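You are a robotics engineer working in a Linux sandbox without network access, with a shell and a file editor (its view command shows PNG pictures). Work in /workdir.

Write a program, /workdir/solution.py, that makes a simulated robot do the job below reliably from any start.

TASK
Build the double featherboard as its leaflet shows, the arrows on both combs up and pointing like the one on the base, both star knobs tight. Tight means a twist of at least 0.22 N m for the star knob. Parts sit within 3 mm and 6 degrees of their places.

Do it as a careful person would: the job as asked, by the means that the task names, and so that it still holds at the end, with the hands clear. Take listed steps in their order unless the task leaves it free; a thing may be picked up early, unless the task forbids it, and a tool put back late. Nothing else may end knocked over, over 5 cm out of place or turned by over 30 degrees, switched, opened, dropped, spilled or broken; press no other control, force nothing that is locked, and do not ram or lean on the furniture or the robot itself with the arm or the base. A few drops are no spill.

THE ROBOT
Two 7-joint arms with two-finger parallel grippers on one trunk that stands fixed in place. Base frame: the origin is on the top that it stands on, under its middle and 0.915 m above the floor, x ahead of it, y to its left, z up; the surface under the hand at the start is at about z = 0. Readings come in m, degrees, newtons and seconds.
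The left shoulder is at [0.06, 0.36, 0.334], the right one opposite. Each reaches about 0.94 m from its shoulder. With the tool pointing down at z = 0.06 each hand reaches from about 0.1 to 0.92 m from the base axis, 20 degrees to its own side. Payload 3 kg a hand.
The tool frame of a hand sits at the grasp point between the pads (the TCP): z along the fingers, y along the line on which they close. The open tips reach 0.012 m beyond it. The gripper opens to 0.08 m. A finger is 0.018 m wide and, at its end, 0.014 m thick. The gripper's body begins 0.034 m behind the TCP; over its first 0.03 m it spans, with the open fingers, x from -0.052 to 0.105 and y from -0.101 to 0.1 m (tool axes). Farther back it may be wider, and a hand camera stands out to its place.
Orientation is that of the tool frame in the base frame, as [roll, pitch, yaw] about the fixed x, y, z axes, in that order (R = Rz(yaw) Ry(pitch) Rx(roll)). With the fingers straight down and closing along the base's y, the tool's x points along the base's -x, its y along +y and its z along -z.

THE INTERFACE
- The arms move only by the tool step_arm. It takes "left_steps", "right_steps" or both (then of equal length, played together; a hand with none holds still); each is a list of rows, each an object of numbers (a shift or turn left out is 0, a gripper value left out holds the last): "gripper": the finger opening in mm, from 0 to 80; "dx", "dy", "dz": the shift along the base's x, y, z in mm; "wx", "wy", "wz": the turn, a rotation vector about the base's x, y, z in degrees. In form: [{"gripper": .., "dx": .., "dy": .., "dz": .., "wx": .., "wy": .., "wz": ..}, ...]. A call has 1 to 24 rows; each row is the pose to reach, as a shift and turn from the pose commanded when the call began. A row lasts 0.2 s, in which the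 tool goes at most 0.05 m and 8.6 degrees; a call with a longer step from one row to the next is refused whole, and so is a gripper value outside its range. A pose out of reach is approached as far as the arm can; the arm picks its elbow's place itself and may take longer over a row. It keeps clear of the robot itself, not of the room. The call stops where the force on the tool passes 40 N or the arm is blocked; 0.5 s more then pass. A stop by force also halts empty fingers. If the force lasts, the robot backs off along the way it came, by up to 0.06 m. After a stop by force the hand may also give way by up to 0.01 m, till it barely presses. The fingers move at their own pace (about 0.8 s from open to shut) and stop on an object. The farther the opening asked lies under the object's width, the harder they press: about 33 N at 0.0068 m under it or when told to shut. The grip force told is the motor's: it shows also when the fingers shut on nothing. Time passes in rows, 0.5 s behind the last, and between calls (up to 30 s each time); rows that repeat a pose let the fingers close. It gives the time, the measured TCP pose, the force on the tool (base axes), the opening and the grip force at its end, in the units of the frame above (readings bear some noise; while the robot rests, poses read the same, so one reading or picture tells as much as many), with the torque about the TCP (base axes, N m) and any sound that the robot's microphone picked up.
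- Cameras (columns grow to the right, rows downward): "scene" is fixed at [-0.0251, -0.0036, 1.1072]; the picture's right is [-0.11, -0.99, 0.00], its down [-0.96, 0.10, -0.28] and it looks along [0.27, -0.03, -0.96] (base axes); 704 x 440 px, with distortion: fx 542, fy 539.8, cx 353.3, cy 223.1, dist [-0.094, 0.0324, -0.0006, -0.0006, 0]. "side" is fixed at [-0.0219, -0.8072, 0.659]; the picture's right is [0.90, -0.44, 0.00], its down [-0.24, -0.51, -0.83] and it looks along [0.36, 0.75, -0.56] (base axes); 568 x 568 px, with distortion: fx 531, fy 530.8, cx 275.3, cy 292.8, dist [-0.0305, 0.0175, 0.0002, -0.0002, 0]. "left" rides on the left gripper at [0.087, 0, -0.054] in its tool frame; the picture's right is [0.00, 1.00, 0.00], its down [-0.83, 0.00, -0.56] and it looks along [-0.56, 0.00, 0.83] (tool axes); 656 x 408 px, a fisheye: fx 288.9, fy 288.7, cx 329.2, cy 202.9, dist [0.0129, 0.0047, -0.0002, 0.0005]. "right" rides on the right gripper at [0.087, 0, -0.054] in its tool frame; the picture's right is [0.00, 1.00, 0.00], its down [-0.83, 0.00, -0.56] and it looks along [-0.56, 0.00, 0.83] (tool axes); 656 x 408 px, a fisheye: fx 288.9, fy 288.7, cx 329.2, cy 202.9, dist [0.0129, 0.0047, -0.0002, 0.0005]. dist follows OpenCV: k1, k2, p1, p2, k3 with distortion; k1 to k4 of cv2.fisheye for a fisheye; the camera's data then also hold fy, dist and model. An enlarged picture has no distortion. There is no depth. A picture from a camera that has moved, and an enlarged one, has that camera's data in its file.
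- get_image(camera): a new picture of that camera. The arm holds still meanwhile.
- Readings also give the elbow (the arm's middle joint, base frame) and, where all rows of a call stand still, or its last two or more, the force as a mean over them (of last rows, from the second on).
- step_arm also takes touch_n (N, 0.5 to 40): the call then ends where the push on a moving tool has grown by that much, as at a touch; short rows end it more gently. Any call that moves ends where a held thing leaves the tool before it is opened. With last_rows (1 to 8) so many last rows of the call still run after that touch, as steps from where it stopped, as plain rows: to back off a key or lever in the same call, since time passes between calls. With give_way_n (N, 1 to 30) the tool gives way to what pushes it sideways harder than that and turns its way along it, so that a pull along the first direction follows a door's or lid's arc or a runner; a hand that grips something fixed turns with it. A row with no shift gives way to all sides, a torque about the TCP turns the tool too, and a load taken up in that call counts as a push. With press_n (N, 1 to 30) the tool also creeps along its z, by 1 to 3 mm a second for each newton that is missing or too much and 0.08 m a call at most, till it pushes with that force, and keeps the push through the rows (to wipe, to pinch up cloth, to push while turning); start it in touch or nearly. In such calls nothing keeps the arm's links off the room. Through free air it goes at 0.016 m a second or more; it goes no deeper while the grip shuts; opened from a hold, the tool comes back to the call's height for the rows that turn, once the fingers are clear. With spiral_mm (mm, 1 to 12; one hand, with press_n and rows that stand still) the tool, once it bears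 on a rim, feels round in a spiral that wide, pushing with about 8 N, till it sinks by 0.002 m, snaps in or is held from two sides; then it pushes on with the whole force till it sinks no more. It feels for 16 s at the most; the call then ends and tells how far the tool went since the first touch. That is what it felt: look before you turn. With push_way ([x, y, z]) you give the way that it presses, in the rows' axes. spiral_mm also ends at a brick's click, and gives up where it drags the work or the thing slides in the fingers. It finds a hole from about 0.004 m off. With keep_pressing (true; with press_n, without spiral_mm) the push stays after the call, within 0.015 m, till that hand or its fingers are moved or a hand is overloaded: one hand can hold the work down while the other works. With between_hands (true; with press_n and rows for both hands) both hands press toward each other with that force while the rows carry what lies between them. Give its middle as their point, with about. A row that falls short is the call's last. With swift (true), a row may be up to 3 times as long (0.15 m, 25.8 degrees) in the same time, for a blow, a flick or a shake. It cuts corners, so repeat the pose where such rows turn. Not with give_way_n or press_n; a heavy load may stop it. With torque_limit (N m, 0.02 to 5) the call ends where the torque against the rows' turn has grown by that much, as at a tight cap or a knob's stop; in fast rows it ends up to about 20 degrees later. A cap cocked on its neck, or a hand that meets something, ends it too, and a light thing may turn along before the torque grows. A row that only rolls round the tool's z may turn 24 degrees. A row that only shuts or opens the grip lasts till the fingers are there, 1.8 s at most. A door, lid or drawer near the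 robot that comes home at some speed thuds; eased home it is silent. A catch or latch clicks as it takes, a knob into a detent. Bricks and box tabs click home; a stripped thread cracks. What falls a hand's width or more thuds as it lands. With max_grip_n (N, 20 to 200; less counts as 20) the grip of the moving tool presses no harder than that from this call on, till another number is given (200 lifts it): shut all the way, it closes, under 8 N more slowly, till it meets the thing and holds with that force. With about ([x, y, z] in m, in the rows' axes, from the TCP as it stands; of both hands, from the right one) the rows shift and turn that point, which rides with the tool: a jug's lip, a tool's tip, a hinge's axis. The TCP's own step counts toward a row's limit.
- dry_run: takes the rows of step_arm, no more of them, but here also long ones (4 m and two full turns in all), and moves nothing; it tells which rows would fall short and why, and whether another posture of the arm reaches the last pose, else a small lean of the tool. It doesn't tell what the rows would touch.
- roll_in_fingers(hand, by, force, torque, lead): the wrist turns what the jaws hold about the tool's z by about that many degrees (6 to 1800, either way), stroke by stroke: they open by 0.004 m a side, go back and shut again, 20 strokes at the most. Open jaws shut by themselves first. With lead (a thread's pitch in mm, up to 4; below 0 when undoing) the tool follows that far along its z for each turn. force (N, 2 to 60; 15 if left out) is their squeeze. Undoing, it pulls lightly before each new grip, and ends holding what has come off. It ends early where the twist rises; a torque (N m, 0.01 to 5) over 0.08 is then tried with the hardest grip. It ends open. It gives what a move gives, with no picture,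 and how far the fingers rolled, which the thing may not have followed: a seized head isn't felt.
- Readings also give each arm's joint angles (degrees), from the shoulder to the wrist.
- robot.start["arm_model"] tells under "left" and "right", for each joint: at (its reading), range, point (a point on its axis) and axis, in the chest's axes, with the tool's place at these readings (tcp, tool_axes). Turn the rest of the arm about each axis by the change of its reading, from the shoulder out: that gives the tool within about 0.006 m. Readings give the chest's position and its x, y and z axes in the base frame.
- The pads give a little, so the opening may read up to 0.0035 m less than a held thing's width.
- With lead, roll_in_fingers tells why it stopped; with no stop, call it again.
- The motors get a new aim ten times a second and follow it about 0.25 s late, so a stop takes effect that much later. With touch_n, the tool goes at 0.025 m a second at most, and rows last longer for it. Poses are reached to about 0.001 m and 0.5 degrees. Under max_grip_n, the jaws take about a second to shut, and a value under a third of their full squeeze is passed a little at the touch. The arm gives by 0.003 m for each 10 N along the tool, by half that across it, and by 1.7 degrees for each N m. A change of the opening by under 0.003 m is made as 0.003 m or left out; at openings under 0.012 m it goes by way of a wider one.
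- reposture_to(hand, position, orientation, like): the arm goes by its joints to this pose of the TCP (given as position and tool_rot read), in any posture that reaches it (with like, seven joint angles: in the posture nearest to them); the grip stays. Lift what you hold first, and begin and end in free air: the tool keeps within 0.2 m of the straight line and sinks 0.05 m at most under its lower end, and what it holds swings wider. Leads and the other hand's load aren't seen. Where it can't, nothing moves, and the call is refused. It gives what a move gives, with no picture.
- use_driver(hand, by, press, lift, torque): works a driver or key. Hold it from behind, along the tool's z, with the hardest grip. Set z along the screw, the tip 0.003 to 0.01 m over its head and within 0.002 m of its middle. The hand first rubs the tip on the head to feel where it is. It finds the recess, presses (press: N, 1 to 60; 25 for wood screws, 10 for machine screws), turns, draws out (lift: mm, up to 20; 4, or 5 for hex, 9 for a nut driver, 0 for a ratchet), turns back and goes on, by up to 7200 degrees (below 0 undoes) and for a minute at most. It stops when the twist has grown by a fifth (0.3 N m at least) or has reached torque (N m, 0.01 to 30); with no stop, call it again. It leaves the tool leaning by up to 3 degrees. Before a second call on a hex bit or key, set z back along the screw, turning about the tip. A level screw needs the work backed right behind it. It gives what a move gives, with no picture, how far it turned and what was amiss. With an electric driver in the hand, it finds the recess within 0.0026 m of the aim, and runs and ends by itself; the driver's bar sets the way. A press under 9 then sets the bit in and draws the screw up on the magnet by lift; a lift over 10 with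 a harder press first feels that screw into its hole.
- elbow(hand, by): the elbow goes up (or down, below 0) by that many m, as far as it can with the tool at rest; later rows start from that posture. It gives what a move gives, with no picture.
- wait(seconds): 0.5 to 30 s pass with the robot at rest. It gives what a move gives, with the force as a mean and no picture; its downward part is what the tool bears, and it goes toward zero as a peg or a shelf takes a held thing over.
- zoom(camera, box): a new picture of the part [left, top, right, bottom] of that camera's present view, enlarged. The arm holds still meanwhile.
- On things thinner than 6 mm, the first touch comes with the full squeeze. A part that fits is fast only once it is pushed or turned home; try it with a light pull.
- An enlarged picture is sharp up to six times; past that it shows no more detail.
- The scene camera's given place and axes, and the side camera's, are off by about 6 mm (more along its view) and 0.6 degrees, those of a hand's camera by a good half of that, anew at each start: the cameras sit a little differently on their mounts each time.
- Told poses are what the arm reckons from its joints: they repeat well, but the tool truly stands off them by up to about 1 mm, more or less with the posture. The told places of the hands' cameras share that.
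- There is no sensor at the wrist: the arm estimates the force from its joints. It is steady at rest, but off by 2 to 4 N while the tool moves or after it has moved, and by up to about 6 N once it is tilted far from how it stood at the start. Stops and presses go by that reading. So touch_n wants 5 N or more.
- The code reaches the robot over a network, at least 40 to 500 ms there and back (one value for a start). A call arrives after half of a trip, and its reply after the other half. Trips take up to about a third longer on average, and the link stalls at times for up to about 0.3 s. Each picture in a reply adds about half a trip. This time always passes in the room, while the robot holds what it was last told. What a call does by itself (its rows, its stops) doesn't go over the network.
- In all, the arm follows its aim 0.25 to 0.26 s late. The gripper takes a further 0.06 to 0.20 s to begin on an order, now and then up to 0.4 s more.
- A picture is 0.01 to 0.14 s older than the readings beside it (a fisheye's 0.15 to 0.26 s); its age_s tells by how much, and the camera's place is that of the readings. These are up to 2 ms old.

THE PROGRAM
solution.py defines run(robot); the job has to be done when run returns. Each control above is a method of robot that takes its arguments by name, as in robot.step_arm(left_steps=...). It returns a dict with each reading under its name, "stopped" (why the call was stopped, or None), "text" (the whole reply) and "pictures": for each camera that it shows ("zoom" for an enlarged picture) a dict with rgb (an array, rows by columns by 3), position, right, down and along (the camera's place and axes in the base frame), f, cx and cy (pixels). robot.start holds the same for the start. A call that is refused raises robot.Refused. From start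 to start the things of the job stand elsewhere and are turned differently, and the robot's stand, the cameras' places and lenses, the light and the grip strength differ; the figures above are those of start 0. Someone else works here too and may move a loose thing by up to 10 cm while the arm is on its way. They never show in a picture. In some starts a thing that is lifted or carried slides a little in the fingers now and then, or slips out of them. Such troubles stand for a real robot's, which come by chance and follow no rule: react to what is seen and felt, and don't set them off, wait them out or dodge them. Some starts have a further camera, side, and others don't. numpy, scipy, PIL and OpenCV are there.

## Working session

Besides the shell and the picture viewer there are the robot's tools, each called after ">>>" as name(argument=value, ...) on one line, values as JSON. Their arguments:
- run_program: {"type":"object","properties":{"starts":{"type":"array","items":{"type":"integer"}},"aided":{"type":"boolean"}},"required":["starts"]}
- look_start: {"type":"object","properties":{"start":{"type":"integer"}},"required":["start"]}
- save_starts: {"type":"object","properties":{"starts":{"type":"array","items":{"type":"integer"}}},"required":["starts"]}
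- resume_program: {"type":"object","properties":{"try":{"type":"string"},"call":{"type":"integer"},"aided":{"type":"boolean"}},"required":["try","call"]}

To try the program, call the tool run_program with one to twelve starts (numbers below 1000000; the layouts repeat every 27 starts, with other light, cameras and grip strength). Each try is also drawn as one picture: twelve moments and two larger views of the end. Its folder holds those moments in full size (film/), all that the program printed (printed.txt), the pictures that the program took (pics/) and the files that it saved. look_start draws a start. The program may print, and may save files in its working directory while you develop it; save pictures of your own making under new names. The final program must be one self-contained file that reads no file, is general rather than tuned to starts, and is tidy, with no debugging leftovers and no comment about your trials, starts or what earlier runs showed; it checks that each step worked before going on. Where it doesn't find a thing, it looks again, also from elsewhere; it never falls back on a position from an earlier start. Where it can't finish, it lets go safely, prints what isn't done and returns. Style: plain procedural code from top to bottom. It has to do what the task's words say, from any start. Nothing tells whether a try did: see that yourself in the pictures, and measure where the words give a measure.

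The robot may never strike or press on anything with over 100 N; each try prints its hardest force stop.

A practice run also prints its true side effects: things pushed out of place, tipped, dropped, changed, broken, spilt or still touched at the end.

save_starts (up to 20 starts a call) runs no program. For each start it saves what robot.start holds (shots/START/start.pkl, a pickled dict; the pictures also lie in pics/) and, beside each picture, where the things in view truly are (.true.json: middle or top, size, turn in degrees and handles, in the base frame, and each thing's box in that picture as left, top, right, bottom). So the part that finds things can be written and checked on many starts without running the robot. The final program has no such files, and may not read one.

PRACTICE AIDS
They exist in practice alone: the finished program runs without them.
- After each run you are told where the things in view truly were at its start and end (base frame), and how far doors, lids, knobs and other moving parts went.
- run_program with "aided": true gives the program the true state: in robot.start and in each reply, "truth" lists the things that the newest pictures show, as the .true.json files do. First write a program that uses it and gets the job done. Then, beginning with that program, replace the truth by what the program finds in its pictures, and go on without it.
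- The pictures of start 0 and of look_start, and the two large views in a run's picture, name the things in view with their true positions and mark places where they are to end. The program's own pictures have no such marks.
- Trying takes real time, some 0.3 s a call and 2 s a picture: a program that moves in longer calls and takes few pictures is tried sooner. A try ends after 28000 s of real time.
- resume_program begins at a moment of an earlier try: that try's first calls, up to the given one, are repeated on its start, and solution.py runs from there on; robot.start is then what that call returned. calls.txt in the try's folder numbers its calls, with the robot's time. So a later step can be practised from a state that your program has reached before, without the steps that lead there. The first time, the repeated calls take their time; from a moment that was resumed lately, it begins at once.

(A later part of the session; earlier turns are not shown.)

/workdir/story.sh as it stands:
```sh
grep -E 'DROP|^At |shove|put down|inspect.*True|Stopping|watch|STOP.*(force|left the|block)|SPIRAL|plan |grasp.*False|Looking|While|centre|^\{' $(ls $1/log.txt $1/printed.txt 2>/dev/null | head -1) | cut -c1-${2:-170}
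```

>>> run_program(starts=[176,177,178,179,180,181,182,183,184,185,186,187])

```text
start 176: the program ran to its end; ended at 1060 s after 557 calls; force stops 0; side effects: none; picture: runs/043_start176/film.png
truly, at the start (base frame, m): maple featherboard comb middle [0.285, 0.284, 0.027], turned -90.0 degrees; aluminium spacer middle [0.36, 0.001, 0.022], turned -44.0 degrees; brass washer middle [0.27, -0.185, 0.021], turned -180.0 degrees; maple featherboard comb middle [0.415, 0.284, 0.027], turned -90.0 degrees; aluminium spacer middle [0.403, 0.172, 0.022], turned -148.0 degrees; brass washer middle [0.36, -0.185, 0.021], turned -180.0 degrees; star knob middle [0.191, -0.131, 0.012], turned -88.0 degrees; star knob middle [0.23, -0.307, 0.024], turned 118.0 degrees; trivet leaflet middle [0.631, -0.15, 0.133], turned -90.0 degrees; featherboard leaflet middle [0.631, 0.29, 0.133], turned -90.0 degrees; ear defenders middle [0.58, -0.466, 0.041], turned -90.0 degrees; blue kit board middle [0.36, 0.05, 0.01], turned -90.0 degrees
truly, at the end (base frame, m): maple featherboard comb middle [0.326, 0.048, 0.035], turned -90.0 degrees; aluminium spacer middle [0.311, 0.093, 0.052], turned -45.0 degrees; brass washer middle [0.311, 0.093, 0.077], turned -174.0 degrees; maple featherboard comb middle [0.326, 0.047, 0.069], turned -93.0 degrees; aluminium spacer middle [0.31, 0.003, 0.052], turned -143.0 degrees; brass washer middle [0.31, 0.004, 0.077], turned 47.0 degrees; star knob middle [0.311, 0.004, 0.09], turned -132.0 degrees; star knob middle [0.311, 0.094, 0.09], turned -120.0 degrees; fixings box latch middle [0.464, -0.641, 0.141], turned to 0.0 degrees (shut 0.0, open 100.0); steel bench weight middle [0.32, -0.591, 0.101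], turned -90.0 degrees; ear defenders middle [0.58, -0.466, 0.041], turned -90.0 degrees; dowel box lid middle [0.32, -0.591, 0.068], turned -96.0 degrees; featherboard leaflet middle [0.631, 0.29, 0.133], turned -90.0 degrees; dowel box middle [0.32, -0.591, 0.03], turned -96.0 degrees; fixings box lid middle [0.53, -0.791, 0.15], turned -90.0 degrees; trivet leaflet middle [0.631, -0.15, 0.133], turned -90.0 degrees
truly, parts that move: fixings box latch turns from 0 (shut) to 100 (open) degrees: 0 at the start, 0 to 0 on the way, 0 at the end
At the second spacer: the left hand got no proper hold of a spacer
The featherboard is built and both knobs are tight.

start 177: the program ran to its end; ended at 862 s after 478 calls; force stops 0; side effects: none; picture: runs/043_start177/film.png
truly, at the start (base frame, m): maple featherboard comb middle [0.285, 0.334, 0.027], turned -90.0 degrees; aluminium spacer middle [0.394, -0.271, 0.022], turned -165.0 degrees; brass washer middle [0.27, -0.135, 0.021], turned 180.0 degrees; maple featherboard comb middle [0.415, 0.334, 0.027], turned -90.0 degrees; aluminium spacer middle [0.193, -0.214, 0.01], turned -56.0 degrees; brass washer middle [0.36, -0.135, 0.021], turned 180.0 degrees; star knob middle [0.414, -0.006, 0.024], turned -28.0 degrees; star knob middle [0.431, -0.095, 0.024], turned -166.0 degrees; featherboard leaflet middle [0.635, 0.341, 0.133], turned -91.0 degrees; trivet leaflet middle [0.631, -0.1, 0.133], turned -90.0 degrees; blue kit board middle [0.36, 0.1, 0.01], turned -90.0 degrees; ear defenders middle [0.58, -0.416, 0.041], turned -90.0 degrees; featherboard base middle [0.287, 0.1, 0.051], turned -90.0 degrees
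truly, at the end (base frame, m): maple featherboard comb middle [0.326, 0.1, 0.035], turned -91.0 degrees; aluminium spacer middle [0.311, 0.055, 0.052], turned -167.0 degrees; brass washer middle [0.312, 0.145, 0.077], turned 179.0 degrees; maple featherboard comb middle [0.327, 0.099, 0.069], turned -91.0 degrees; aluminium spacer middle [0.313, 0.146, 0.052], turned -56.0 degrees; brass washer middle [0.311, 0.056, 0.077], turned -71.0 degrees; star knob middle [0.311, 0.056, 0.09], turned -70.0 degrees; star knob middle [0.313, 0.146, 0.09], turned 24.0 degrees; fixings box latch middle [0.464, -0.591, 0.141], turned to 0.0 degrees (shut 0.0, open 100.0); steel bench weight middle [0.32, -0.541, 0.101], turned -90.0 degrees; dowel box lid middle [0.32, -0.541, 0.068], turned -96.0 degrees; ear defenders middle [0.58, -0.416, 0.041], turned -90.0 degrees; featherboard leaflet middle [0.635, 0.341, 0.133], turned -91.0 degrees; hinge middle [0.53, -0.645, 0.093], turned -90.0 degrees; dowel box middle [0.32, -0.541, 0.03], turned -96.0 degrees; fixings box lid middle [0.53, -0.741, 0.15], turned -90.0 degrees
truly, parts that move: fixings box latch turns from 0 (shut) to 100 (open) degrees: 0 at the start, 0 to 0 on the way, 0 at the end
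The featherboard is built and both knobs are tight.

start 178: the program ran to its end; ended at 838 s after 503 calls; force stops 0; side effects: none; picture: runs/043_start178/film.png
truly, at the start (base frame, m): maple featherboard comb middle [0.285, 0.334, 0.027], turned -90.0 degrees; aluminium spacer middle [0.393, -0.301, 0.011], turned 180.0 degrees; brass washer middle [0.27, -0.135, 0.021], turned 180.0 degrees; maple featherboard comb middle [0.415, 0.334, 0.027], turned -90.0 degrees; aluminium spacer middle [0.322, -0.063, 0.022], turned -60.0 degrees; brass washer middle [0.36, -0.135, 0.021], turned 180.0 degrees; star knob middle [0.437, -0.224, 0.024], turned -79.0 degrees; star knob middle [0.271, -0.292, 0.012], turned -106.0 degrees; trivet leaflet middle [0.631, -0.1, 0.133], turned -90.0 degrees; featherboard leaflet middle [0.637, 0.388, 0.133], turned -91.0 degrees; ear defenders middle [0.58, -0.416, 0.041], turned -90.0 degrees; blue kit board middle [0.36, 0.1, 0.01], turned -90.0 degrees
truly, at the end (base frame, m): maple featherboard comb middle [0.327, 0.098, 0.035], turned -92.0 degrees; aluminium spacer middle [0.311, 0.054, 0.052], turned 43.0 degrees; brass washer middle [0.314, 0.144, 0.077], turned 161.0 degrees; maple featherboard comb middle [0.329, 0.099, 0.069], turned -93.0 degrees; aluminium spacer middle [0.314, 0.144, 0.052], turned -152.0 degrees; brass washer middle [0.311, 0.055, 0.077], turned -41.0 degrees; star knob middle [0.314, 0.145, 0.09], turned 88.0 degrees; star knob middle [0.312, 0.055, 0.09], turned -127.0 degrees; fixings box latch middle [0.464, -0.591, 0.141], turned to 0.0 degrees (shut 0.0, open 100.0); steel bench weight middle [0.32, -0.541, 0.101], turned -90.0 degrees; dowel box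 lid middle [0.32, -0.541, 0.068], turned -96.0 degrees; ear defenders middle [0.58, -0.416, 0.041], turned -90.0 degrees; featherboard leaflet middle [0.637, 0.388, 0.133], turned -91.0 degrees; dowel box middle [0.32, -0.541, 0.03], turned -96.0 degrees; fixings box lid middle [0.53, -0.741, 0.15], turned -90.0 degrees; clear fixings box middle [0.525, -0.74, 0.111], turned -90.0 degrees
truly, parts that move: fixings box latch turns from 0 (shut) to 100 (open) degrees: 0 at the start, 0 to 0 on the way, 0 at the end
The featherboard is built and both knobs are tight.

start 179: the program ran to its end; ended at 1285 s after 725 calls; force stops 4, the hardest at 40 N; side effects: none; picture: runs/043_start179/film.png
truly, at the start (base frame, m): maple featherboard comb middle [0.285, 0.284, 0.027], turned -90.0 degrees; aluminium spacer middle [0.421, -0.354, 0.011], turned 1.0 degrees; brass washer middle [0.27, -0.185, 0.021], turned -180.0 degrees; maple featherboard comb middle [0.415, 0.284, 0.027], turned -90.0 degrees; aluminium spacer middle [0.322, -0.246, 0.022], turned -171.0 degrees; brass washer middle [0.36, -0.185, 0.021], turned -180.0 degrees; star knob middle [0.19, -0.138, 0.015], turned 109.0 degrees; star knob middle [0.388, -0.039, 0.024], turned 142.0 degrees; trivet leaflet middle [0.631, -0.15, 0.133], turned -90.0 degrees; featherboard leaflet middle [0.631, 0.29, 0.133], turned -90.0 degrees; ear defenders middle [0.58, -0.466, 0.041], turned -90.0 degrees; blue kit board middle [0.36, 0.05, 0.01], turned -90.0 degrees; fixings box latch middle [0.464, -0.641, 0.141], turned to 0.0 degrees (shut 0.0, open 100.0); featherboard base middle [0.287, 0.05, 0.051], turned -90.0 degrees; steel bench weight middle [0.32, -0.591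, 0.101], turned -90.0 degrees
truly, at the end (base frame, m): maple featherboard comb middle [0.331, 0.052, 0.035], turned -91.0 degrees; aluminium spacer middle [0.316, 0.007, 0.052], turned 90.0 degrees; brass washer middle [0.316, 0.097, 0.077], turned -166.0 degrees; maple featherboard comb middle [0.329, 0.051, 0.069], turned -91.0 degrees; aluminium spacer middle [0.316, 0.097, 0.052], turned -68.0 degrees; brass washer middle [0.315, 0.007, 0.077], turned 164.0 degrees; star knob middle [0.315, 0.007, 0.09], turned 170.0 degrees; star knob middle [0.316, 0.097, 0.09], turned 68.0 degrees; fixings box latch middle [0.464, -0.641, 0.141], turned to 0.0 degrees (shut 0.0, open 100.0); steel bench weight middle [0.32, -0.591, 0.101], turned -90.0 degrees; ear defenders middle [0.58, -0.466, 0.041], turned -90.0 degrees; dowel box lid middle [0.32, -0.591, 0.068], turned -96.0 degrees; featherboard leaflet middle [0.631, 0.29, 0.133], turned -90.0 degrees; dowel box middle [0.32, -0.591, 0.03], turned -96.0 degrees; hinge middle [0.53, -0.695, 0.093], turned -90.0 degrees; fixings box lid middle [0.53, -0.791, 0.15], turned -90.0 degrees
truly, parts that move: fixings box latch turns from 0 (shut) to 100 (open) degrees: 0 at the start, 0 to 0 on the way, 0 at the end
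At the upper comb: a comb slipped out of the right hand
At the first knob: a knob slipped out of the right hand
The featherboard is built and both knobs are tight.

start 180: the program ran to its end; ended at 1100 s after 587 calls; force stops 0; side effects: none; picture: runs/043_start180/film.png
truly, at the start (base frame, m): maple featherboard comb middle [0.235, 0.234, 0.027], turned -90.0 degrees; aluminium spacer middle [0.373, 0.059, 0.022], turned 21.0 degrees; brass washer middle [0.22, -0.235, 0.021], turned 180.0 degrees; maple featherboard comb middle [0.365, 0.234, 0.027], turned -90.0 degrees; aluminium spacer middle [0.262, 0.111, 0.022], turned 3.0 degrees; brass washer middle [0.31, -0.235, 0.021], turned 180.0 degrees; star knob middle [0.374, -0.128, 0.024], turned 174.0 degrees; star knob middle [0.329, -0.002, 0.024], turned -112.0 degrees; trivet leaflet middle [0.581, -0.2, 0.133], turned -90.0 degrees; featherboard leaflet middle [0.581, 0.24, 0.133], turned -90.0 degrees; ear defenders middle [0.53, -0.516, 0.041], turned -90.0 degrees; blue kit board middle [0.31, 0.0, 0.01], turned -90.0 degrees
truly, at the end (base frame, m): maple featherboard comb middle [0.273, -0.001, 0.035], turned -90.0 degrees; aluminium spacer middle [0.258, -0.045, 0.052], turned -40.0 degrees; brass washer middle [0.259, 0.045, 0.077], turned -9.0 degrees; maple featherboard comb middle [0.274, -0.002, 0.069], turned -92.0 degrees; aluminium spacer middle [0.259, 0.045, 0.052], turned -73.0 degrees; brass washer middle [0.258, -0.044, 0.077], turned -35.0 degrees; star knob middle [0.259, 0.045, 0.09], turned 17.0 degrees; star knob middle [0.259, -0.045, 0.09], turned -23.0 degrees; ear defenders middle [0.53, -0.516, 0.041], turned -90.0 degrees;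 fixings box latch middle [0.414, -0.691, 0.141], turned to 0.0 degrees (shut 0.0, open 100.0); featherboard leaflet middle [0.581, 0.24, 0.133], turned -90.0 degrees; steel bench weight middle [0.27, -0.641, 0.101], turned -90.0 degrees; trivet leaflet middle [0.581, -0.2, 0.133], turned -90.0 degrees; dowel box lid middle [0.27, -0.641, 0.068], turned -96.0 degrees; hinge middle [0.48, -0.745, 0.093], turned -90.0 degrees; dowel box middle [0.27, -0.641, 0.03], turned -96.0 degrees
truly, parts that move: fixings box latch turns from 0 (shut) to 100 (open) degrees: 0 at the start, 0 to 0 on the way, 0 at the end
At the upper comb: a comb slipped out of the left hand
At the first knob: the left hand got no proper hold of a knob
At the first knob: the knob cannot be fitted as it sits in the hand
The featherboard is built and both knobs are tight.

start 181: the program ran to its end; ended at 845 s after 497 calls; force stops 0; side effects: none; picture: runs/043_start181/film.png
truly, at the start (base frame, m): maple featherboard comb middle [0.235, 0.284, 0.027], turned -90.0 degrees; aluminium spacer middle [0.357, -0.195, 0.022], turned 77.0 degrees; brass washer middle [0.22, -0.185, 0.021], turned 180.0 degrees; maple featherboard comb middle [0.365, 0.284, 0.027], turned -90.0 degrees; aluminium spacer middle [0.416, -0.082, 0.022], turned -57.0 degrees; brass washer middle [0.31, -0.185, 0.021], turned 180.0 degrees; star knob middle [0.398, -0.271, 0.024], turned 112.0 degrees; star knob middle [0.214, -0.078, 0.024], turned 26.0 degrees; featherboard leaflet middle [0.588, 0.291, 0.133], turned -91.0 degrees; trivet leaflet middle [0.581, -0.15, 0.133], turned -90.0 degrees; ear defenders middle [0.53, -0.466, 0.041], turned -90.0 degrees; blue kit board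 middle [0.31, 0.05, 0.01], turned -90.0 degrees; fixings box latch middle [0.414, -0.641, 0.141], turned to 0.0 degrees (shut 0.0, open 100.0); featherboard base middle [0.237, 0.05, 0.051], turned -90.0 degrees; steel bench weight middle [0.27, -0.591, 0.101], turned -90.0 degrees
truly, at the end (base frame, m): maple featherboard comb middle [0.276, 0.049, 0.035], turned -91.0 degrees; aluminium spacer middle [0.262, 0.095, 0.052], turned 76.0 degrees; brass washer middle [0.261, 0.095, 0.077], turned -179.0 degrees; maple featherboard comb middle [0.275, 0.05, 0.069], turned -91.0 degrees; aluminium spacer middle [0.261, 0.005, 0.052], turned -28.0 degrees; brass washer middle [0.26, 0.005, 0.077], turned 179.0 degrees; star knob middle [0.261, 0.095, 0.09], turned -35.0 degrees; star knob middle [0.261, 0.005, 0.09], turned 128.0 degrees; fixings box latch middle [0.414, -0.641, 0.141], turned to 0.0 degrees (shut 0.0, open 100.0); ear defenders middle [0.53, -0.466, 0.041], turned -90.0 degrees; steel bench weight middle [0.27, -0.591, 0.101], turned -90.0 degrees; featherboard leaflet middle [0.588, 0.291, 0.133], turned -91.0 degrees; dowel box lid middle [0.27, -0.591, 0.068], turned -96.0 degrees; hinge middle [0.48, -0.695, 0.093], turned -90.0 degrees; dowel box middle [0.27, -0.591, 0.03], turned -96.0 degrees; trivet leaflet middle [0.581, -0.15, 0.133], turned -90.0 degrees
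truly, parts that move: fixings box latch turns from 0 (shut) to 100 (open) degrees: 0 at the start, 0 to 0 on the way, 0 at the end
The featherboard is built and both knobs are tight.

start 182: the program ran to its end; ended at 1072 s after 638 calls; force stops 0; side effects: none; picture: runs/043_start182/film.png
truly, at the start (base frame, m): maple featherboard comb middle [0.235, 0.334, 0.027], turned -90.0 degrees; aluminium spacer middle [0.429, -0.085, 0.022], turned -52.0 degrees; brass washer middle [0.22, -0.135, 0.021], turned 180.0 degrees; maple featherboard comb middle [0.365, 0.334, 0.027], turned -90.0 degrees; aluminium spacer middle [0.164, -0.071, 0.022], turned -31.0 degrees; brass washer middle [0.31, -0.135, 0.021], turned 180.0 degrees; star knob middle [0.39, -0.003, 0.024], turned -178.0 degrees; star knob middle [0.24, -0.274, 0.024], turned 62.0 degrees; trivet leaflet middle [0.581, -0.1, 0.133], turned -90.0 degrees; featherboard leaflet middle [0.582, 0.353, 0.133], turned -90.0 degrees; blue kit board middle [0.31, 0.1, 0.01], turned -90.0 degrees; ear defenders middle [0.53, -0.416, 0.041], turned -90.0 degrees; featherboard base middle [0.237, 0.1, 0.051], turned -90.0 degrees
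truly, at the end (base frame, m): maple featherboard comb middle [0.275, 0.099, 0.035], turned -90.0 degrees; aluminium spacer middle [0.261, 0.145, 0.052], turned 15.0 degrees; brass washer middle [0.26, 0.145, 0.077], turned 6.0 degrees; maple featherboard comb middle [0.276, 0.099, 0.069], turned -91.0 degrees; aluminium spacer middle [0.26, 0.055, 0.052], turned 105.0 degrees; brass washer middle [0.26, 0.055, 0.077], turned 52.0 degrees; star knob middle [0.261, 0.055, 0.09], turned 21.0 degrees; star knob middle [0.285, -0.219, 0.024], turned 120.0 degrees; fixings box latch middle [0.414, -0.591, 0.141], turned to 0.0 degrees (shut 0.0, open 100.0); steel bench weight middle [0.27, -0.541, 0.101], turned -90.0 degrees; featherboard leaflet middle [0.582, 0.353, 0.133], turned -90.0 degrees; ear defenders middle [0.53, -0.416, 0.041], turned -90.0 degrees; dowel box lid middle [0.27, -0.541, 0.068], turned -96.0 degrees; hinge middle [0.48, -0.645, 0.093], turned -90.0 degrees; fixings box lid middle [0.48, -0.741, 0.15], turned -90.0 degrees; dowel box middle [0.27, -0.541, 0.03], turned -96.0 degrees
truly, parts that move: fixings box latch turns from 0 (shut) to 100 (open) degrees: 0 at the start, 0 to 0 on the way, 0 at the end
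Stopping: the second knob kept going wrong
Not done: the second knob is not fitted, the second knob is not tight

start 183: the program ran to its end; ended at 968 s after 480 calls; force stops 0; side effects: none; picture: runs/043_start183/film.png
truly, at the start (base frame, m): maple featherboard comb middle [0.235, 0.334, 0.027], turned -90.0 degrees; aluminium spacer middle [0.16, -0.032, 0.022], turned -111.0 degrees; brass washer middle [0.22, -0.135, 0.021], turned 180.0 degrees; maple featherboard comb middle [0.365, 0.334, 0.027], turned -90.0 degrees; aluminium spacer middle [0.243, -0.217, 0.022], turned -166.0 degrees; brass washer middle [0.31, -0.135, 0.021], turned 180.0 degrees; star knob middle [0.375, -0.11, 0.024], turned 17.0 degrees; star knob middle [0.418, -0.013, 0.024], turned -64.0 degrees; trivet leaflet middle [0.581, -0.1, 0.133], turned -90.0 degrees; featherboard leaflet middle [0.583, 0.346, 0.133], turned -88.0 degrees; ear defenders middle [0.53, -0.416, 0.041], turned -90.0 degrees; blue kit board middle [0.31, 0.1, 0.01], turned -90.0 degrees; featherboard base middle [0.237, 0.1, 0.051], turned -90.0 degrees
truly, at the end (base frame, m): maple featherboard comb middle [0.274, 0.101, 0.035], turned -90.0 degrees; aluminium spacer middle [0.259, 0.056, 0.052], turned 83.0 degrees; brass washer middle [0.259, 0.146, 0.077], turned -15.0 degrees; maple featherboard comb middle [0.274, 0.101, 0.069], turned -91.0 degrees; aluminium spacer middle [0.259, 0.146, 0.052], turned -61.0 degrees; brass washer middle [0.259, 0.057, 0.077], turned 149.0 degrees; star knob middle [0.26, 0.056, 0.09], turned -158.0 degrees; star knob middle [0.259, 0.146, 0.09], turned 156.0 degrees; fixings box latch middle [0.414, -0.591, 0.141], turned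 to 0.0 degrees (shut 0.0, open 100.0); steel bench weight middle [0.27, -0.541, 0.101], turned -90.0 degrees; featherboard leaflet middle [0.583, 0.346, 0.133], turned -88.0 degrees; ear defenders middle [0.53, -0.416, 0.041], turned -90.0 degrees; dowel box lid middle [0.27, -0.541, 0.068], turned -96.0 degrees; hinge middle [0.48, -0.645, 0.093], turned -90.0 degrees; fixings box lid middle [0.48, -0.741, 0.15], turned -90.0 degrees; dowel box middle [0.27, -0.541, 0.03], turned -96.0 degrees
truly, parts that move: fixings box latch turns from 0 (shut) to 100 (open) degrees: 0 at the start, 0 to 0 on the way, 0 at the end
The featherboard is built and both knobs are tight.

start 184: the program ran to its end; ended at 1004 s after 604 calls; force stops 0; side effects: none; picture: runs/043_start184/film.png
truly, at the start (base frame, m): maple featherboard comb middle [0.285, 0.234, 0.027], turned -90.0 degrees; aluminium spacer middle [0.186, -0.357, 0.011], turned 93.0 degrees; brass washer middle [0.27, -0.235, 0.021], turned -180.0 degrees; maple featherboard comb middle [0.415, 0.234, 0.027], turned -90.0 degrees; aluminium spacer middle [0.416, -0.249, 0.022], turned 90.0 degrees; brass washer middle [0.36, -0.235, 0.021], turned -180.0 degrees; star knob middle [0.192, -0.162, 0.012], turned -27.0 degrees; star knob middle [0.288, -0.403, 0.018], turned -1.0 degrees; ear defenders middle [0.58, -0.516, 0.041], turned -90.0 degrees; trivet leaflet middle [0.631, -0.2, 0.133], turned -90.0 degrees; featherboard leaflet middle [0.633, 0.237, 0.133], turned -89.0 degrees; fixings box latch middle [0.464, -0.691, 0.141], turned to 0.0 degrees (shut 0.0, open 100.0); steel bench weight middle [0.32, -0.641, 0.101], turned -90.0 degrees; hinge middle [0.53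, -0.745, 0.093], turned -90.0 degrees; dowel box lid middle [0.32, -0.641, 0.068], turned -96.0 degrees; blue kit board middle [0.36, 0.0, 0.01], turned -90.0 degrees
truly, at the end (base frame, m): maple featherboard comb middle [0.324, 0.003, 0.035], turned -89.0 degrees; aluminium spacer middle [0.31, -0.041, 0.052], turned -75.0 degrees; brass washer middle [0.309, 0.049, 0.077], turned -178.0 degrees; maple featherboard comb middle [0.325, 0.003, 0.069], turned -91.0 degrees; aluminium spacer middle [0.31, 0.049, 0.052], turned 104.0 degrees; brass washer middle [0.31, -0.041, 0.077], turned 51.0 degrees; star knob middle [0.311, -0.041, 0.09], turned -74.0 degrees; star knob middle [0.309, 0.049, 0.09], turned 1.0 degrees; fixings box latch middle [0.464, -0.691, 0.141], turned to 0.0 degrees (shut 0.0, open 100.0); steel bench weight middle [0.32, -0.641, 0.101], turned -90.0 degrees; ear defenders middle [0.58, -0.516, 0.041], turned -90.0 degrees; dowel box lid middle [0.32, -0.641, 0.068], turned -96.0 degrees; featherboard leaflet middle [0.633, 0.237, 0.133], turned -89.0 degrees; trivet leaflet middle [0.631, -0.2, 0.133], turned -90.0 degrees; dowel box middle [0.32, -0.641, 0.03], turned -96.0 degrees; hinge middle [0.53, -0.745, 0.093], turned -90.0 degrees
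truly, parts that move: fixings box latch turns from 0 (shut) to 100 (open) degrees: 0 at the start, 0 to 0 on the way, 0 at the end
At the lower comb: the lower comb is not seen to sit in its place
The featherboard is built and both knobs are tight.

start 185: the program ran to its end; ended at 997 s after 572 calls; force stops 0; side effects: none; picture: runs/043_start185/film.png
truly, at the start (base frame, m): maple featherboard comb middle [0.285, 0.234, 0.027], turned -90.0 degrees; aluminium spacer middle [0.183, -0.298, 0.011], turned 89.0 degrees; brass washer middle [0.27, -0.235, 0.021], turned -180.0 degrees; maple featherboard comb middle [0.415, 0.234, 0.027], turned -90.0 degrees; aluminium spacer middle [0.389, -0.393, 0.01], turned 55.0 degrees; brass washer middle [0.36, -0.235, 0.021], turned -180.0 degrees; star knob middle [0.335, -0.302, 0.024], turned 71.0 degrees; star knob middle [0.44, -0.033, 0.024], turned 104.0 degrees; trivet leaflet middle [0.631, -0.2, 0.133], turned -90.0 degrees; steel bench weight middle [0.32, -0.641, 0.101], turned -90.0 degrees; fixings box latch middle [0.464, -0.691, 0.141], turned to 0.0 degrees (shut 0.0, open 100.0); dowel box lid middle [0.32, -0.641, 0.068], turned -96.0 degrees; ear defenders middle [0.58, -0.516, 0.041], turned -90.0 degrees; dowel box middle [0.32, -0.641, 0.03], turned -96.0 degrees; featherboard leaflet middle [0.63, 0.249, 0.133], turned -90.0 degrees; blue kit board middle [0.36, 0.0, 0.01], turned -90.0 degrees
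truly, at the end (base frame, m): maple featherboard comb middle [0.326, -0.003, 0.035], turned -91.0 degrees; aluminium spacer middle [0.31, -0.047, 0.052], turned -42.0 degrees; brass washer middle [0.31, -0.047, 0.077], turned 131.0 degrees; maple featherboard comb middle [0.326, -0.003, 0.069], turned -92.0 degrees; aluminium spacer middle [0.313, 0.043, 0.052], turned 101.0 degrees; brass washer middle [0.313, 0.043, 0.077], turned 167.0 degrees; star knob middle [0.31, -0.047, 0.09], turned 96.0 degrees; star knob middle [0.313, 0.043, 0.09], turned 104.0 degrees; fixings box latch middle [0.464, -0.691, 0.141], turned to 0.0 degrees (shut 0.0, open 100.0); steel bench weight middle [0.32, -0.641, 0.101], turned -90.0 degrees; ear defenders middle [0.58, -0.516, 0.041], turned -90.0 degrees; dowel box lid middle [0.32, -0.641, 0.068], turned -96.0 degrees; featherboard leaflet middle [0.63, 0.249, 0.133], turned -90.0 degrees; trivet leaflet middle [0.631, -0.2, 0.133], turned -90.0 degrees; dowel box middle [0.32, -0.641, 0.03], turned -96.0 degrees
truly, parts that move: fixings box latch turns from 0 (shut) to 100 (open) degrees: 0 at the start, 0 to 0 on the way, 0 at the end
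At the second spacer: a spacer slipped out of the right hand
At the upper comb: a comb slipped out of the right hand
The featherboard is built and both knobs are tight.

start 186: the program ran to its end; ended at 632 s after 288 calls; force stops 0; side effects: none; picture: runs/043_start186/film.png
truly, at the start (base frame, m): maple featherboard comb middle [0.285, 0.234, 0.027], turned -90.0 degrees; aluminium spacer middle [0.192, -0.107, 0.01], turned 74.0 degrees; brass washer middle [0.27, -0.235, 0.021], turned 180.0 degrees; maple featherboard comb middle [0.415, 0.234, 0.027], turned -90.0 degrees; aluminium spacer middle [0.456, -0.117, 0.022], turned 13.0 degrees; brass washer middle [0.36, -0.235, 0.021], turned 180.0 degrees; star knob middle [0.207, -0.264, 0.024], turned 12.0 degrees; star knob middle [0.229, -0.17, 0.024], turned -164.0 degrees; featherboard leaflet middle [0.631, 0.24, 0.133], turned -90.0 degrees; ear defenders middle [0.58, -0.516, 0.041], turned -90.0 degrees; fixings box latch middle [0.464, -0.691, 0.141], turned to 0.0 degrees (shut 0.0, open 100.0); trivet leaflet middle [0.631, -0.2, 0.133], turned -90.0 degrees; blue kit board middle [0.36, 0.0, 0.01], turned -90.0 degrees; steel bench weight middle [0.32, -0.641, 0.101], turned -90.0 degrees; dowel box lid middle [0.32, -0.641, 0.068], turned -96.0 degrees; featherboard base middle [0.287, 0.0, 0.051], turned -90.0 degrees
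truly, at the end (base frame, m): maple featherboard comb middle [0.324, 0.0, 0.035], turned -90.0 degrees; aluminium spacer middle [0.311, -0.045, 0.052], turned 74.0 degrees; brass washer middle [0.27, -0.235, 0.021], turned 180.0 degrees; maple featherboard comb middle [0.472, -0.137, 0.04], turned 180.0 degrees; aluminium spacer middle [0.31, 0.044, 0.052], turned -77.0 degrees; brass washer middle [0.36, -0.235, 0.021], turned 180.0 degrees; star knob middle [0.207, -0.264, 0.024], turned 12.0 degrees; star knob middle [0.229, -0.17, 0.024], turned -164.0 degrees; fixings box latch middle [0.464, -0.691, 0.141], turned to 0.0 degrees (shut 0.0, open 100.0); steel bench weight middle [0.32, -0.641, 0.101], turned -90.0 degrees; ear defenders middle [0.58, -0.516, 0.041], turned -90.0 degrees; dowel box lid middle [0.32, -0.641, 0.068], turned -96.0 degrees; featherboard leaflet middle [0.631, 0.24, 0.133], turned -90.0 degrees; trivet leaflet middle [0.632, -0.2, 0.133], turned -90.0 degrees; dowel box middle [0.32, -0.641, 0.03], turned -96.0 degrees
truly, parts that move: fixings box latch turns from 0 (shut) to 100 (open) degrees: 0 at the start, 0 to 0 on the way, 0 at the end
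At the upper comb: a comb slipped out of the left hand
At the upper comb: the comb can neither be taken nor pushed clear
Stopping: no comb is to be found
Not done: the upper comb is not fitted, the first washer is not fitted, the second washer is not fitted, the first knob is not fitted, the second knob is not fitted, the first knob is not tight, the second knob is not tight

start 187: the program ran to its end; ended at 1066 s after 645 calls; force stops 0; side effects: none; picture: runs/043_start187/film.png
truly, at the start (base frame, m): maple featherboard comb middle [0.235, 0.284, 0.027], turned -90.0 degrees; aluminium spacer middle [0.144, -0.121, 0.01], turned 168.0 degrees; brass washer middle [0.22, -0.185, 0.021], turned 180.0 degrees; maple featherboard comb middle [0.365, 0.284, 0.027], turned -90.0 degrees; aluminium spacer middle [0.441, -0.083, 0.022], turned -3.0 degrees; brass washer middle [0.31, -0.185, 0.021], turned 180.0 degrees; star knob middle [0.282, -0.399, 0.012], turned 141.0 degrees; star knob middle [0.391, -0.201, 0.024], turned -29.0 degrees; featherboard leaflet middle [0.581, 0.29, 0.133], turned -90.0 degrees; ear defenders middle [0.53, -0.466, 0.041], turned -90.0 degrees; trivet leaflet middle [0.581, -0.15, 0.133], turned -90.0 degrees; fixings box latch middle [0.414, -0.641, 0.141], turned to 0.0 degrees (shut 0.0, open 100.0); hinge middle [0.48, -0.695, 0.093], turned -90.0 degrees; steel bench weight middle [0.27, -0.591, 0.101], turned -90.0 degrees; blue kit board middle [0.31, 0.05, 0.01], turned -90.0 degrees; dowel box lid middle [0.27, -0.591, 0.068], turned -96.0 degrees
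truly, at the end (base frame, m): maple featherboard comb middle [0.275, 0.044, 0.035], turned -93.0 degrees; aluminium spacer middle [0.259, 0.0, 0.052], turned 165.0 degrees; brass washer middle [0.263, 0.09, 0.077], turned -103.0 degrees; maple featherboard comb middle [0.277, 0.043, 0.069], turned -93.0 degrees; aluminium spacer middle [0.262, 0.09, 0.052], turned -49.0 degrees; brass washer middle [0.259, 0.001, 0.077], turned 62.0 degrees; star knob middle [0.263, 0.09, 0.09], turned 3.0 degrees; star knob middle [0.259, 0.0, 0.09], turned -175.0 degrees; fixings box latch middle [0.414, -0.641, 0.141], turned to 0.0 degrees (shut 0.0, open 100.0); ear defenders middle [0.53, -0.466, 0.041], turned -90.0 degrees; featherboard leaflet middle [0.581, 0.29, 0.133], turned -90.0 degrees; steel bench weight middle [0.27, -0.591, 0.101], turned -90.0 degrees; dowel box lid middle [0.27, -0.591, 0.068], turned -96.0 degrees; hinge middle [0.48, -0.695, 0.093], turned -90.0 degrees; dowel box middle [0.27, -0.591, 0.03], turned -96.0 degrees; trivet leaflet middle [0.581, -0.15, 0.133], turned -90.0 degrees
truly, parts that move: fixings box latch turns from 0 (shut) to 100 (open) degrees: 0 at the start, 0 to 0 on the way, 0 at the end
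At the lower comb: the lower comb is not seen to sit in its place
At the first washer: a washer slipped out of the left hand
The featherboard is built and both knobs are tight.
```

```bash
cd /workdir && sh story.sh runs/043_start182 220 | tail -60
```

```text
[24] plan right comb plan_fitting lean 22 yaw -90 cost 96 322
[86] centre [ 0.   0.1 15.9] 0.22012016003493906
[91] inspect right lower comb 0.73 True off [ 0.3 -0.5  2.2] tilt 10.1 yaw -0.1
[91] plan right spacer plan_fitting lean 1 yaw -60 cost 5 107
[130] inspect right first spacer 0.62 True off [ 0.1248 -0.0919  0.1915] tilt 0.2 yaw -0.0
[130] plan left spacer plan_fitting lean 0 yaw -135 cost 0 162
[178] inspect left second spacer 0.74 True off [-0.3  0.8 -0.2] tilt 0.4 yaw 0.0
[178] plan left comb plan_handover lean 0 yaw -270 cost 0 411
[252] centre [-1.8  0.8 49.4] -0.4234344957257448
[257] centre [-0.6  1.2 49.2] 0.10222617990643154
[262] inspect right upper comb 0.70 True off [0.5 1.4 1.9] tilt 14.2 yaw 0.4
[262] plan left washer plan_fitting lean 0 yaw -180 cost 22 330
[308] inspect left first washer 0.71 True off [ 0.4 -0.2  2.7] tilt 13.9 yaw 0.1
[308] plan right washer plan_fitting lean 0 yaw -15 cost 21 213
[348] inspect right second washer 0.84 True off [0.7 0.  0.9] tilt 6.2 yaw 0.0
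[348] plan right knob plan_fitting lean 1 yaw -28 cost 0 42
[390] inspect right first knob 0.50 True off [-0.1 -0.   6.5] tilt 0.3 yaw 22.5
[395] inspect right first knob 0.51 True off [-0.2 -0.1  6.5] tilt 0.2 yaw 22.6
[563] inspect right first knob 0.61 True off [-0.1833  0.0267 -0.2594] tilt 0.2 yaw -8.8
[563] watch 0.72 [ 0.3693  0.4337 -0.0963] tilt 0.0 yaw -0.9
[563] plan right knob plan_fitting lean 10 yaw -88 cost 185 403
[590] put down right knob tilt 2 at [ 0.2852 -0.2181  0.0242] lean 8
[602] plan left knob plan_fitting lean 10 yaw -45 cost 20 228
[634] put down left knob tilt 0 at [ 0.2852 -0.2181  0.024 ] lean 0
[645] plan left knob plan_fitting lean 0 yaw -105 cost 0 255
[667] put down left knob tilt 0 at [ 0.2852 -0.2181  0.024 ] lean 0
[679] plan left knob plan_fitting lean 0 yaw -90 cost 0 208
[699] put down left knob tilt 0 at [ 0.2852 -0.2181  0.024 ] lean 0
[711] plan left knob plan_fitting lean 0 yaw 60 cost 40 435
[737] put down left knob tilt 0 at [ 0.2852 -0.2181  0.024 ] lean 0
[748] plan left knob plan_fitting lean 0 yaw -270 cost 0 238
[768] put down left knob tilt 1 at [ 0.2852 -0.2181  0.0241] lean 0
[779] plan left knob plan_fitting lean 0 yaw -270 cost 0 263
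[798] put down left knob tilt 0 at [ 0.2852 -0.2181  0.024 ] lean 0
[808] plan left knob plan_fitting lean 0 yaw 90 cost 0 262
[827] put down left knob tilt 1 at [ 0.2852 -0.2181  0.0241] lean 0
[839] plan left knob plan_fitting lean 0 yaw 90 cost 0 239
[858] put down left knob tilt 1 at [ 0.2852 -0.2181  0.0241] lean 0
[869] plan right knob plan_fitting lean 1 yaw -30 cost 0 229
[882] plan left knob plan_setting_down lean 0 yaw -90 cost 0 138
[915] put down left knob tilt 0 at [ 0.2852 -0.2181  0.024 ] lean 0
[927] plan left knob plan_fitting lean 0 yaw 60 cost 40 435
[955] put down left knob tilt 1 at [ 0.2852 -0.2181  0.0241] lean 0
[967] plan left knob plan_fitting lean 0 yaw -270 cost 0 239
[988] put down left knob tilt 0 at [ 0.2852 -0.2181  0.024 ] lean 0
[1000] plan left knob plan_fitting lean 1 yaw -270 cost 0 239
[1020] put down left knob tilt 1 at [ 0.2852 -0.2181  0.0241] lean 0
[1031] plan left knob plan_fitting lean 1 yaw 90 cost 0 210
[1053] put down left knob tilt 1 at [ 0.2852 -0.2181  0.0241] lean 0
Stopping: the second knob kept going wrong
```

```bash
cd /workdir && sh story.sh runs/043_start186 220 | tail -50
```

```text
[24] plan right comb plan_fitting lean 10 yaw 90 cost 20 147
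[75] centre [-0.4  0.5 15.9] -0.2220958338100828
[81] inspect right lower comb 0.66 True off [-0.5  1.   2.9] tilt 13.1 yaw -0.3
[81] plan right spacer plan_fitting lean 0 yaw -270 cost 2 93
[123] inspect right first spacer 0.71 True off [ 0.149  -0.3666 -0.0335] tilt 0.1 yaw 0.0
[123] plan left spacer plan_fitting lean 0 yaw 0 cost 31 161
[167] inspect left second spacer 0.56 True off [ 0.3737 -0.0549 -0.2091] tilt 0.1 yaw 0.0
[167] plan left comb plan_handover lean 10 yaw -90 cost 20 264
[197] STOP reposture_to stopped (left hand): the held thing left the tool; the commanded pose is now the measured one
At the upper comb: a comb slipped out of the left hand
At the upper comb: the comb can neither be taken nor pushed clear
Stopping: no comb is to be found
```

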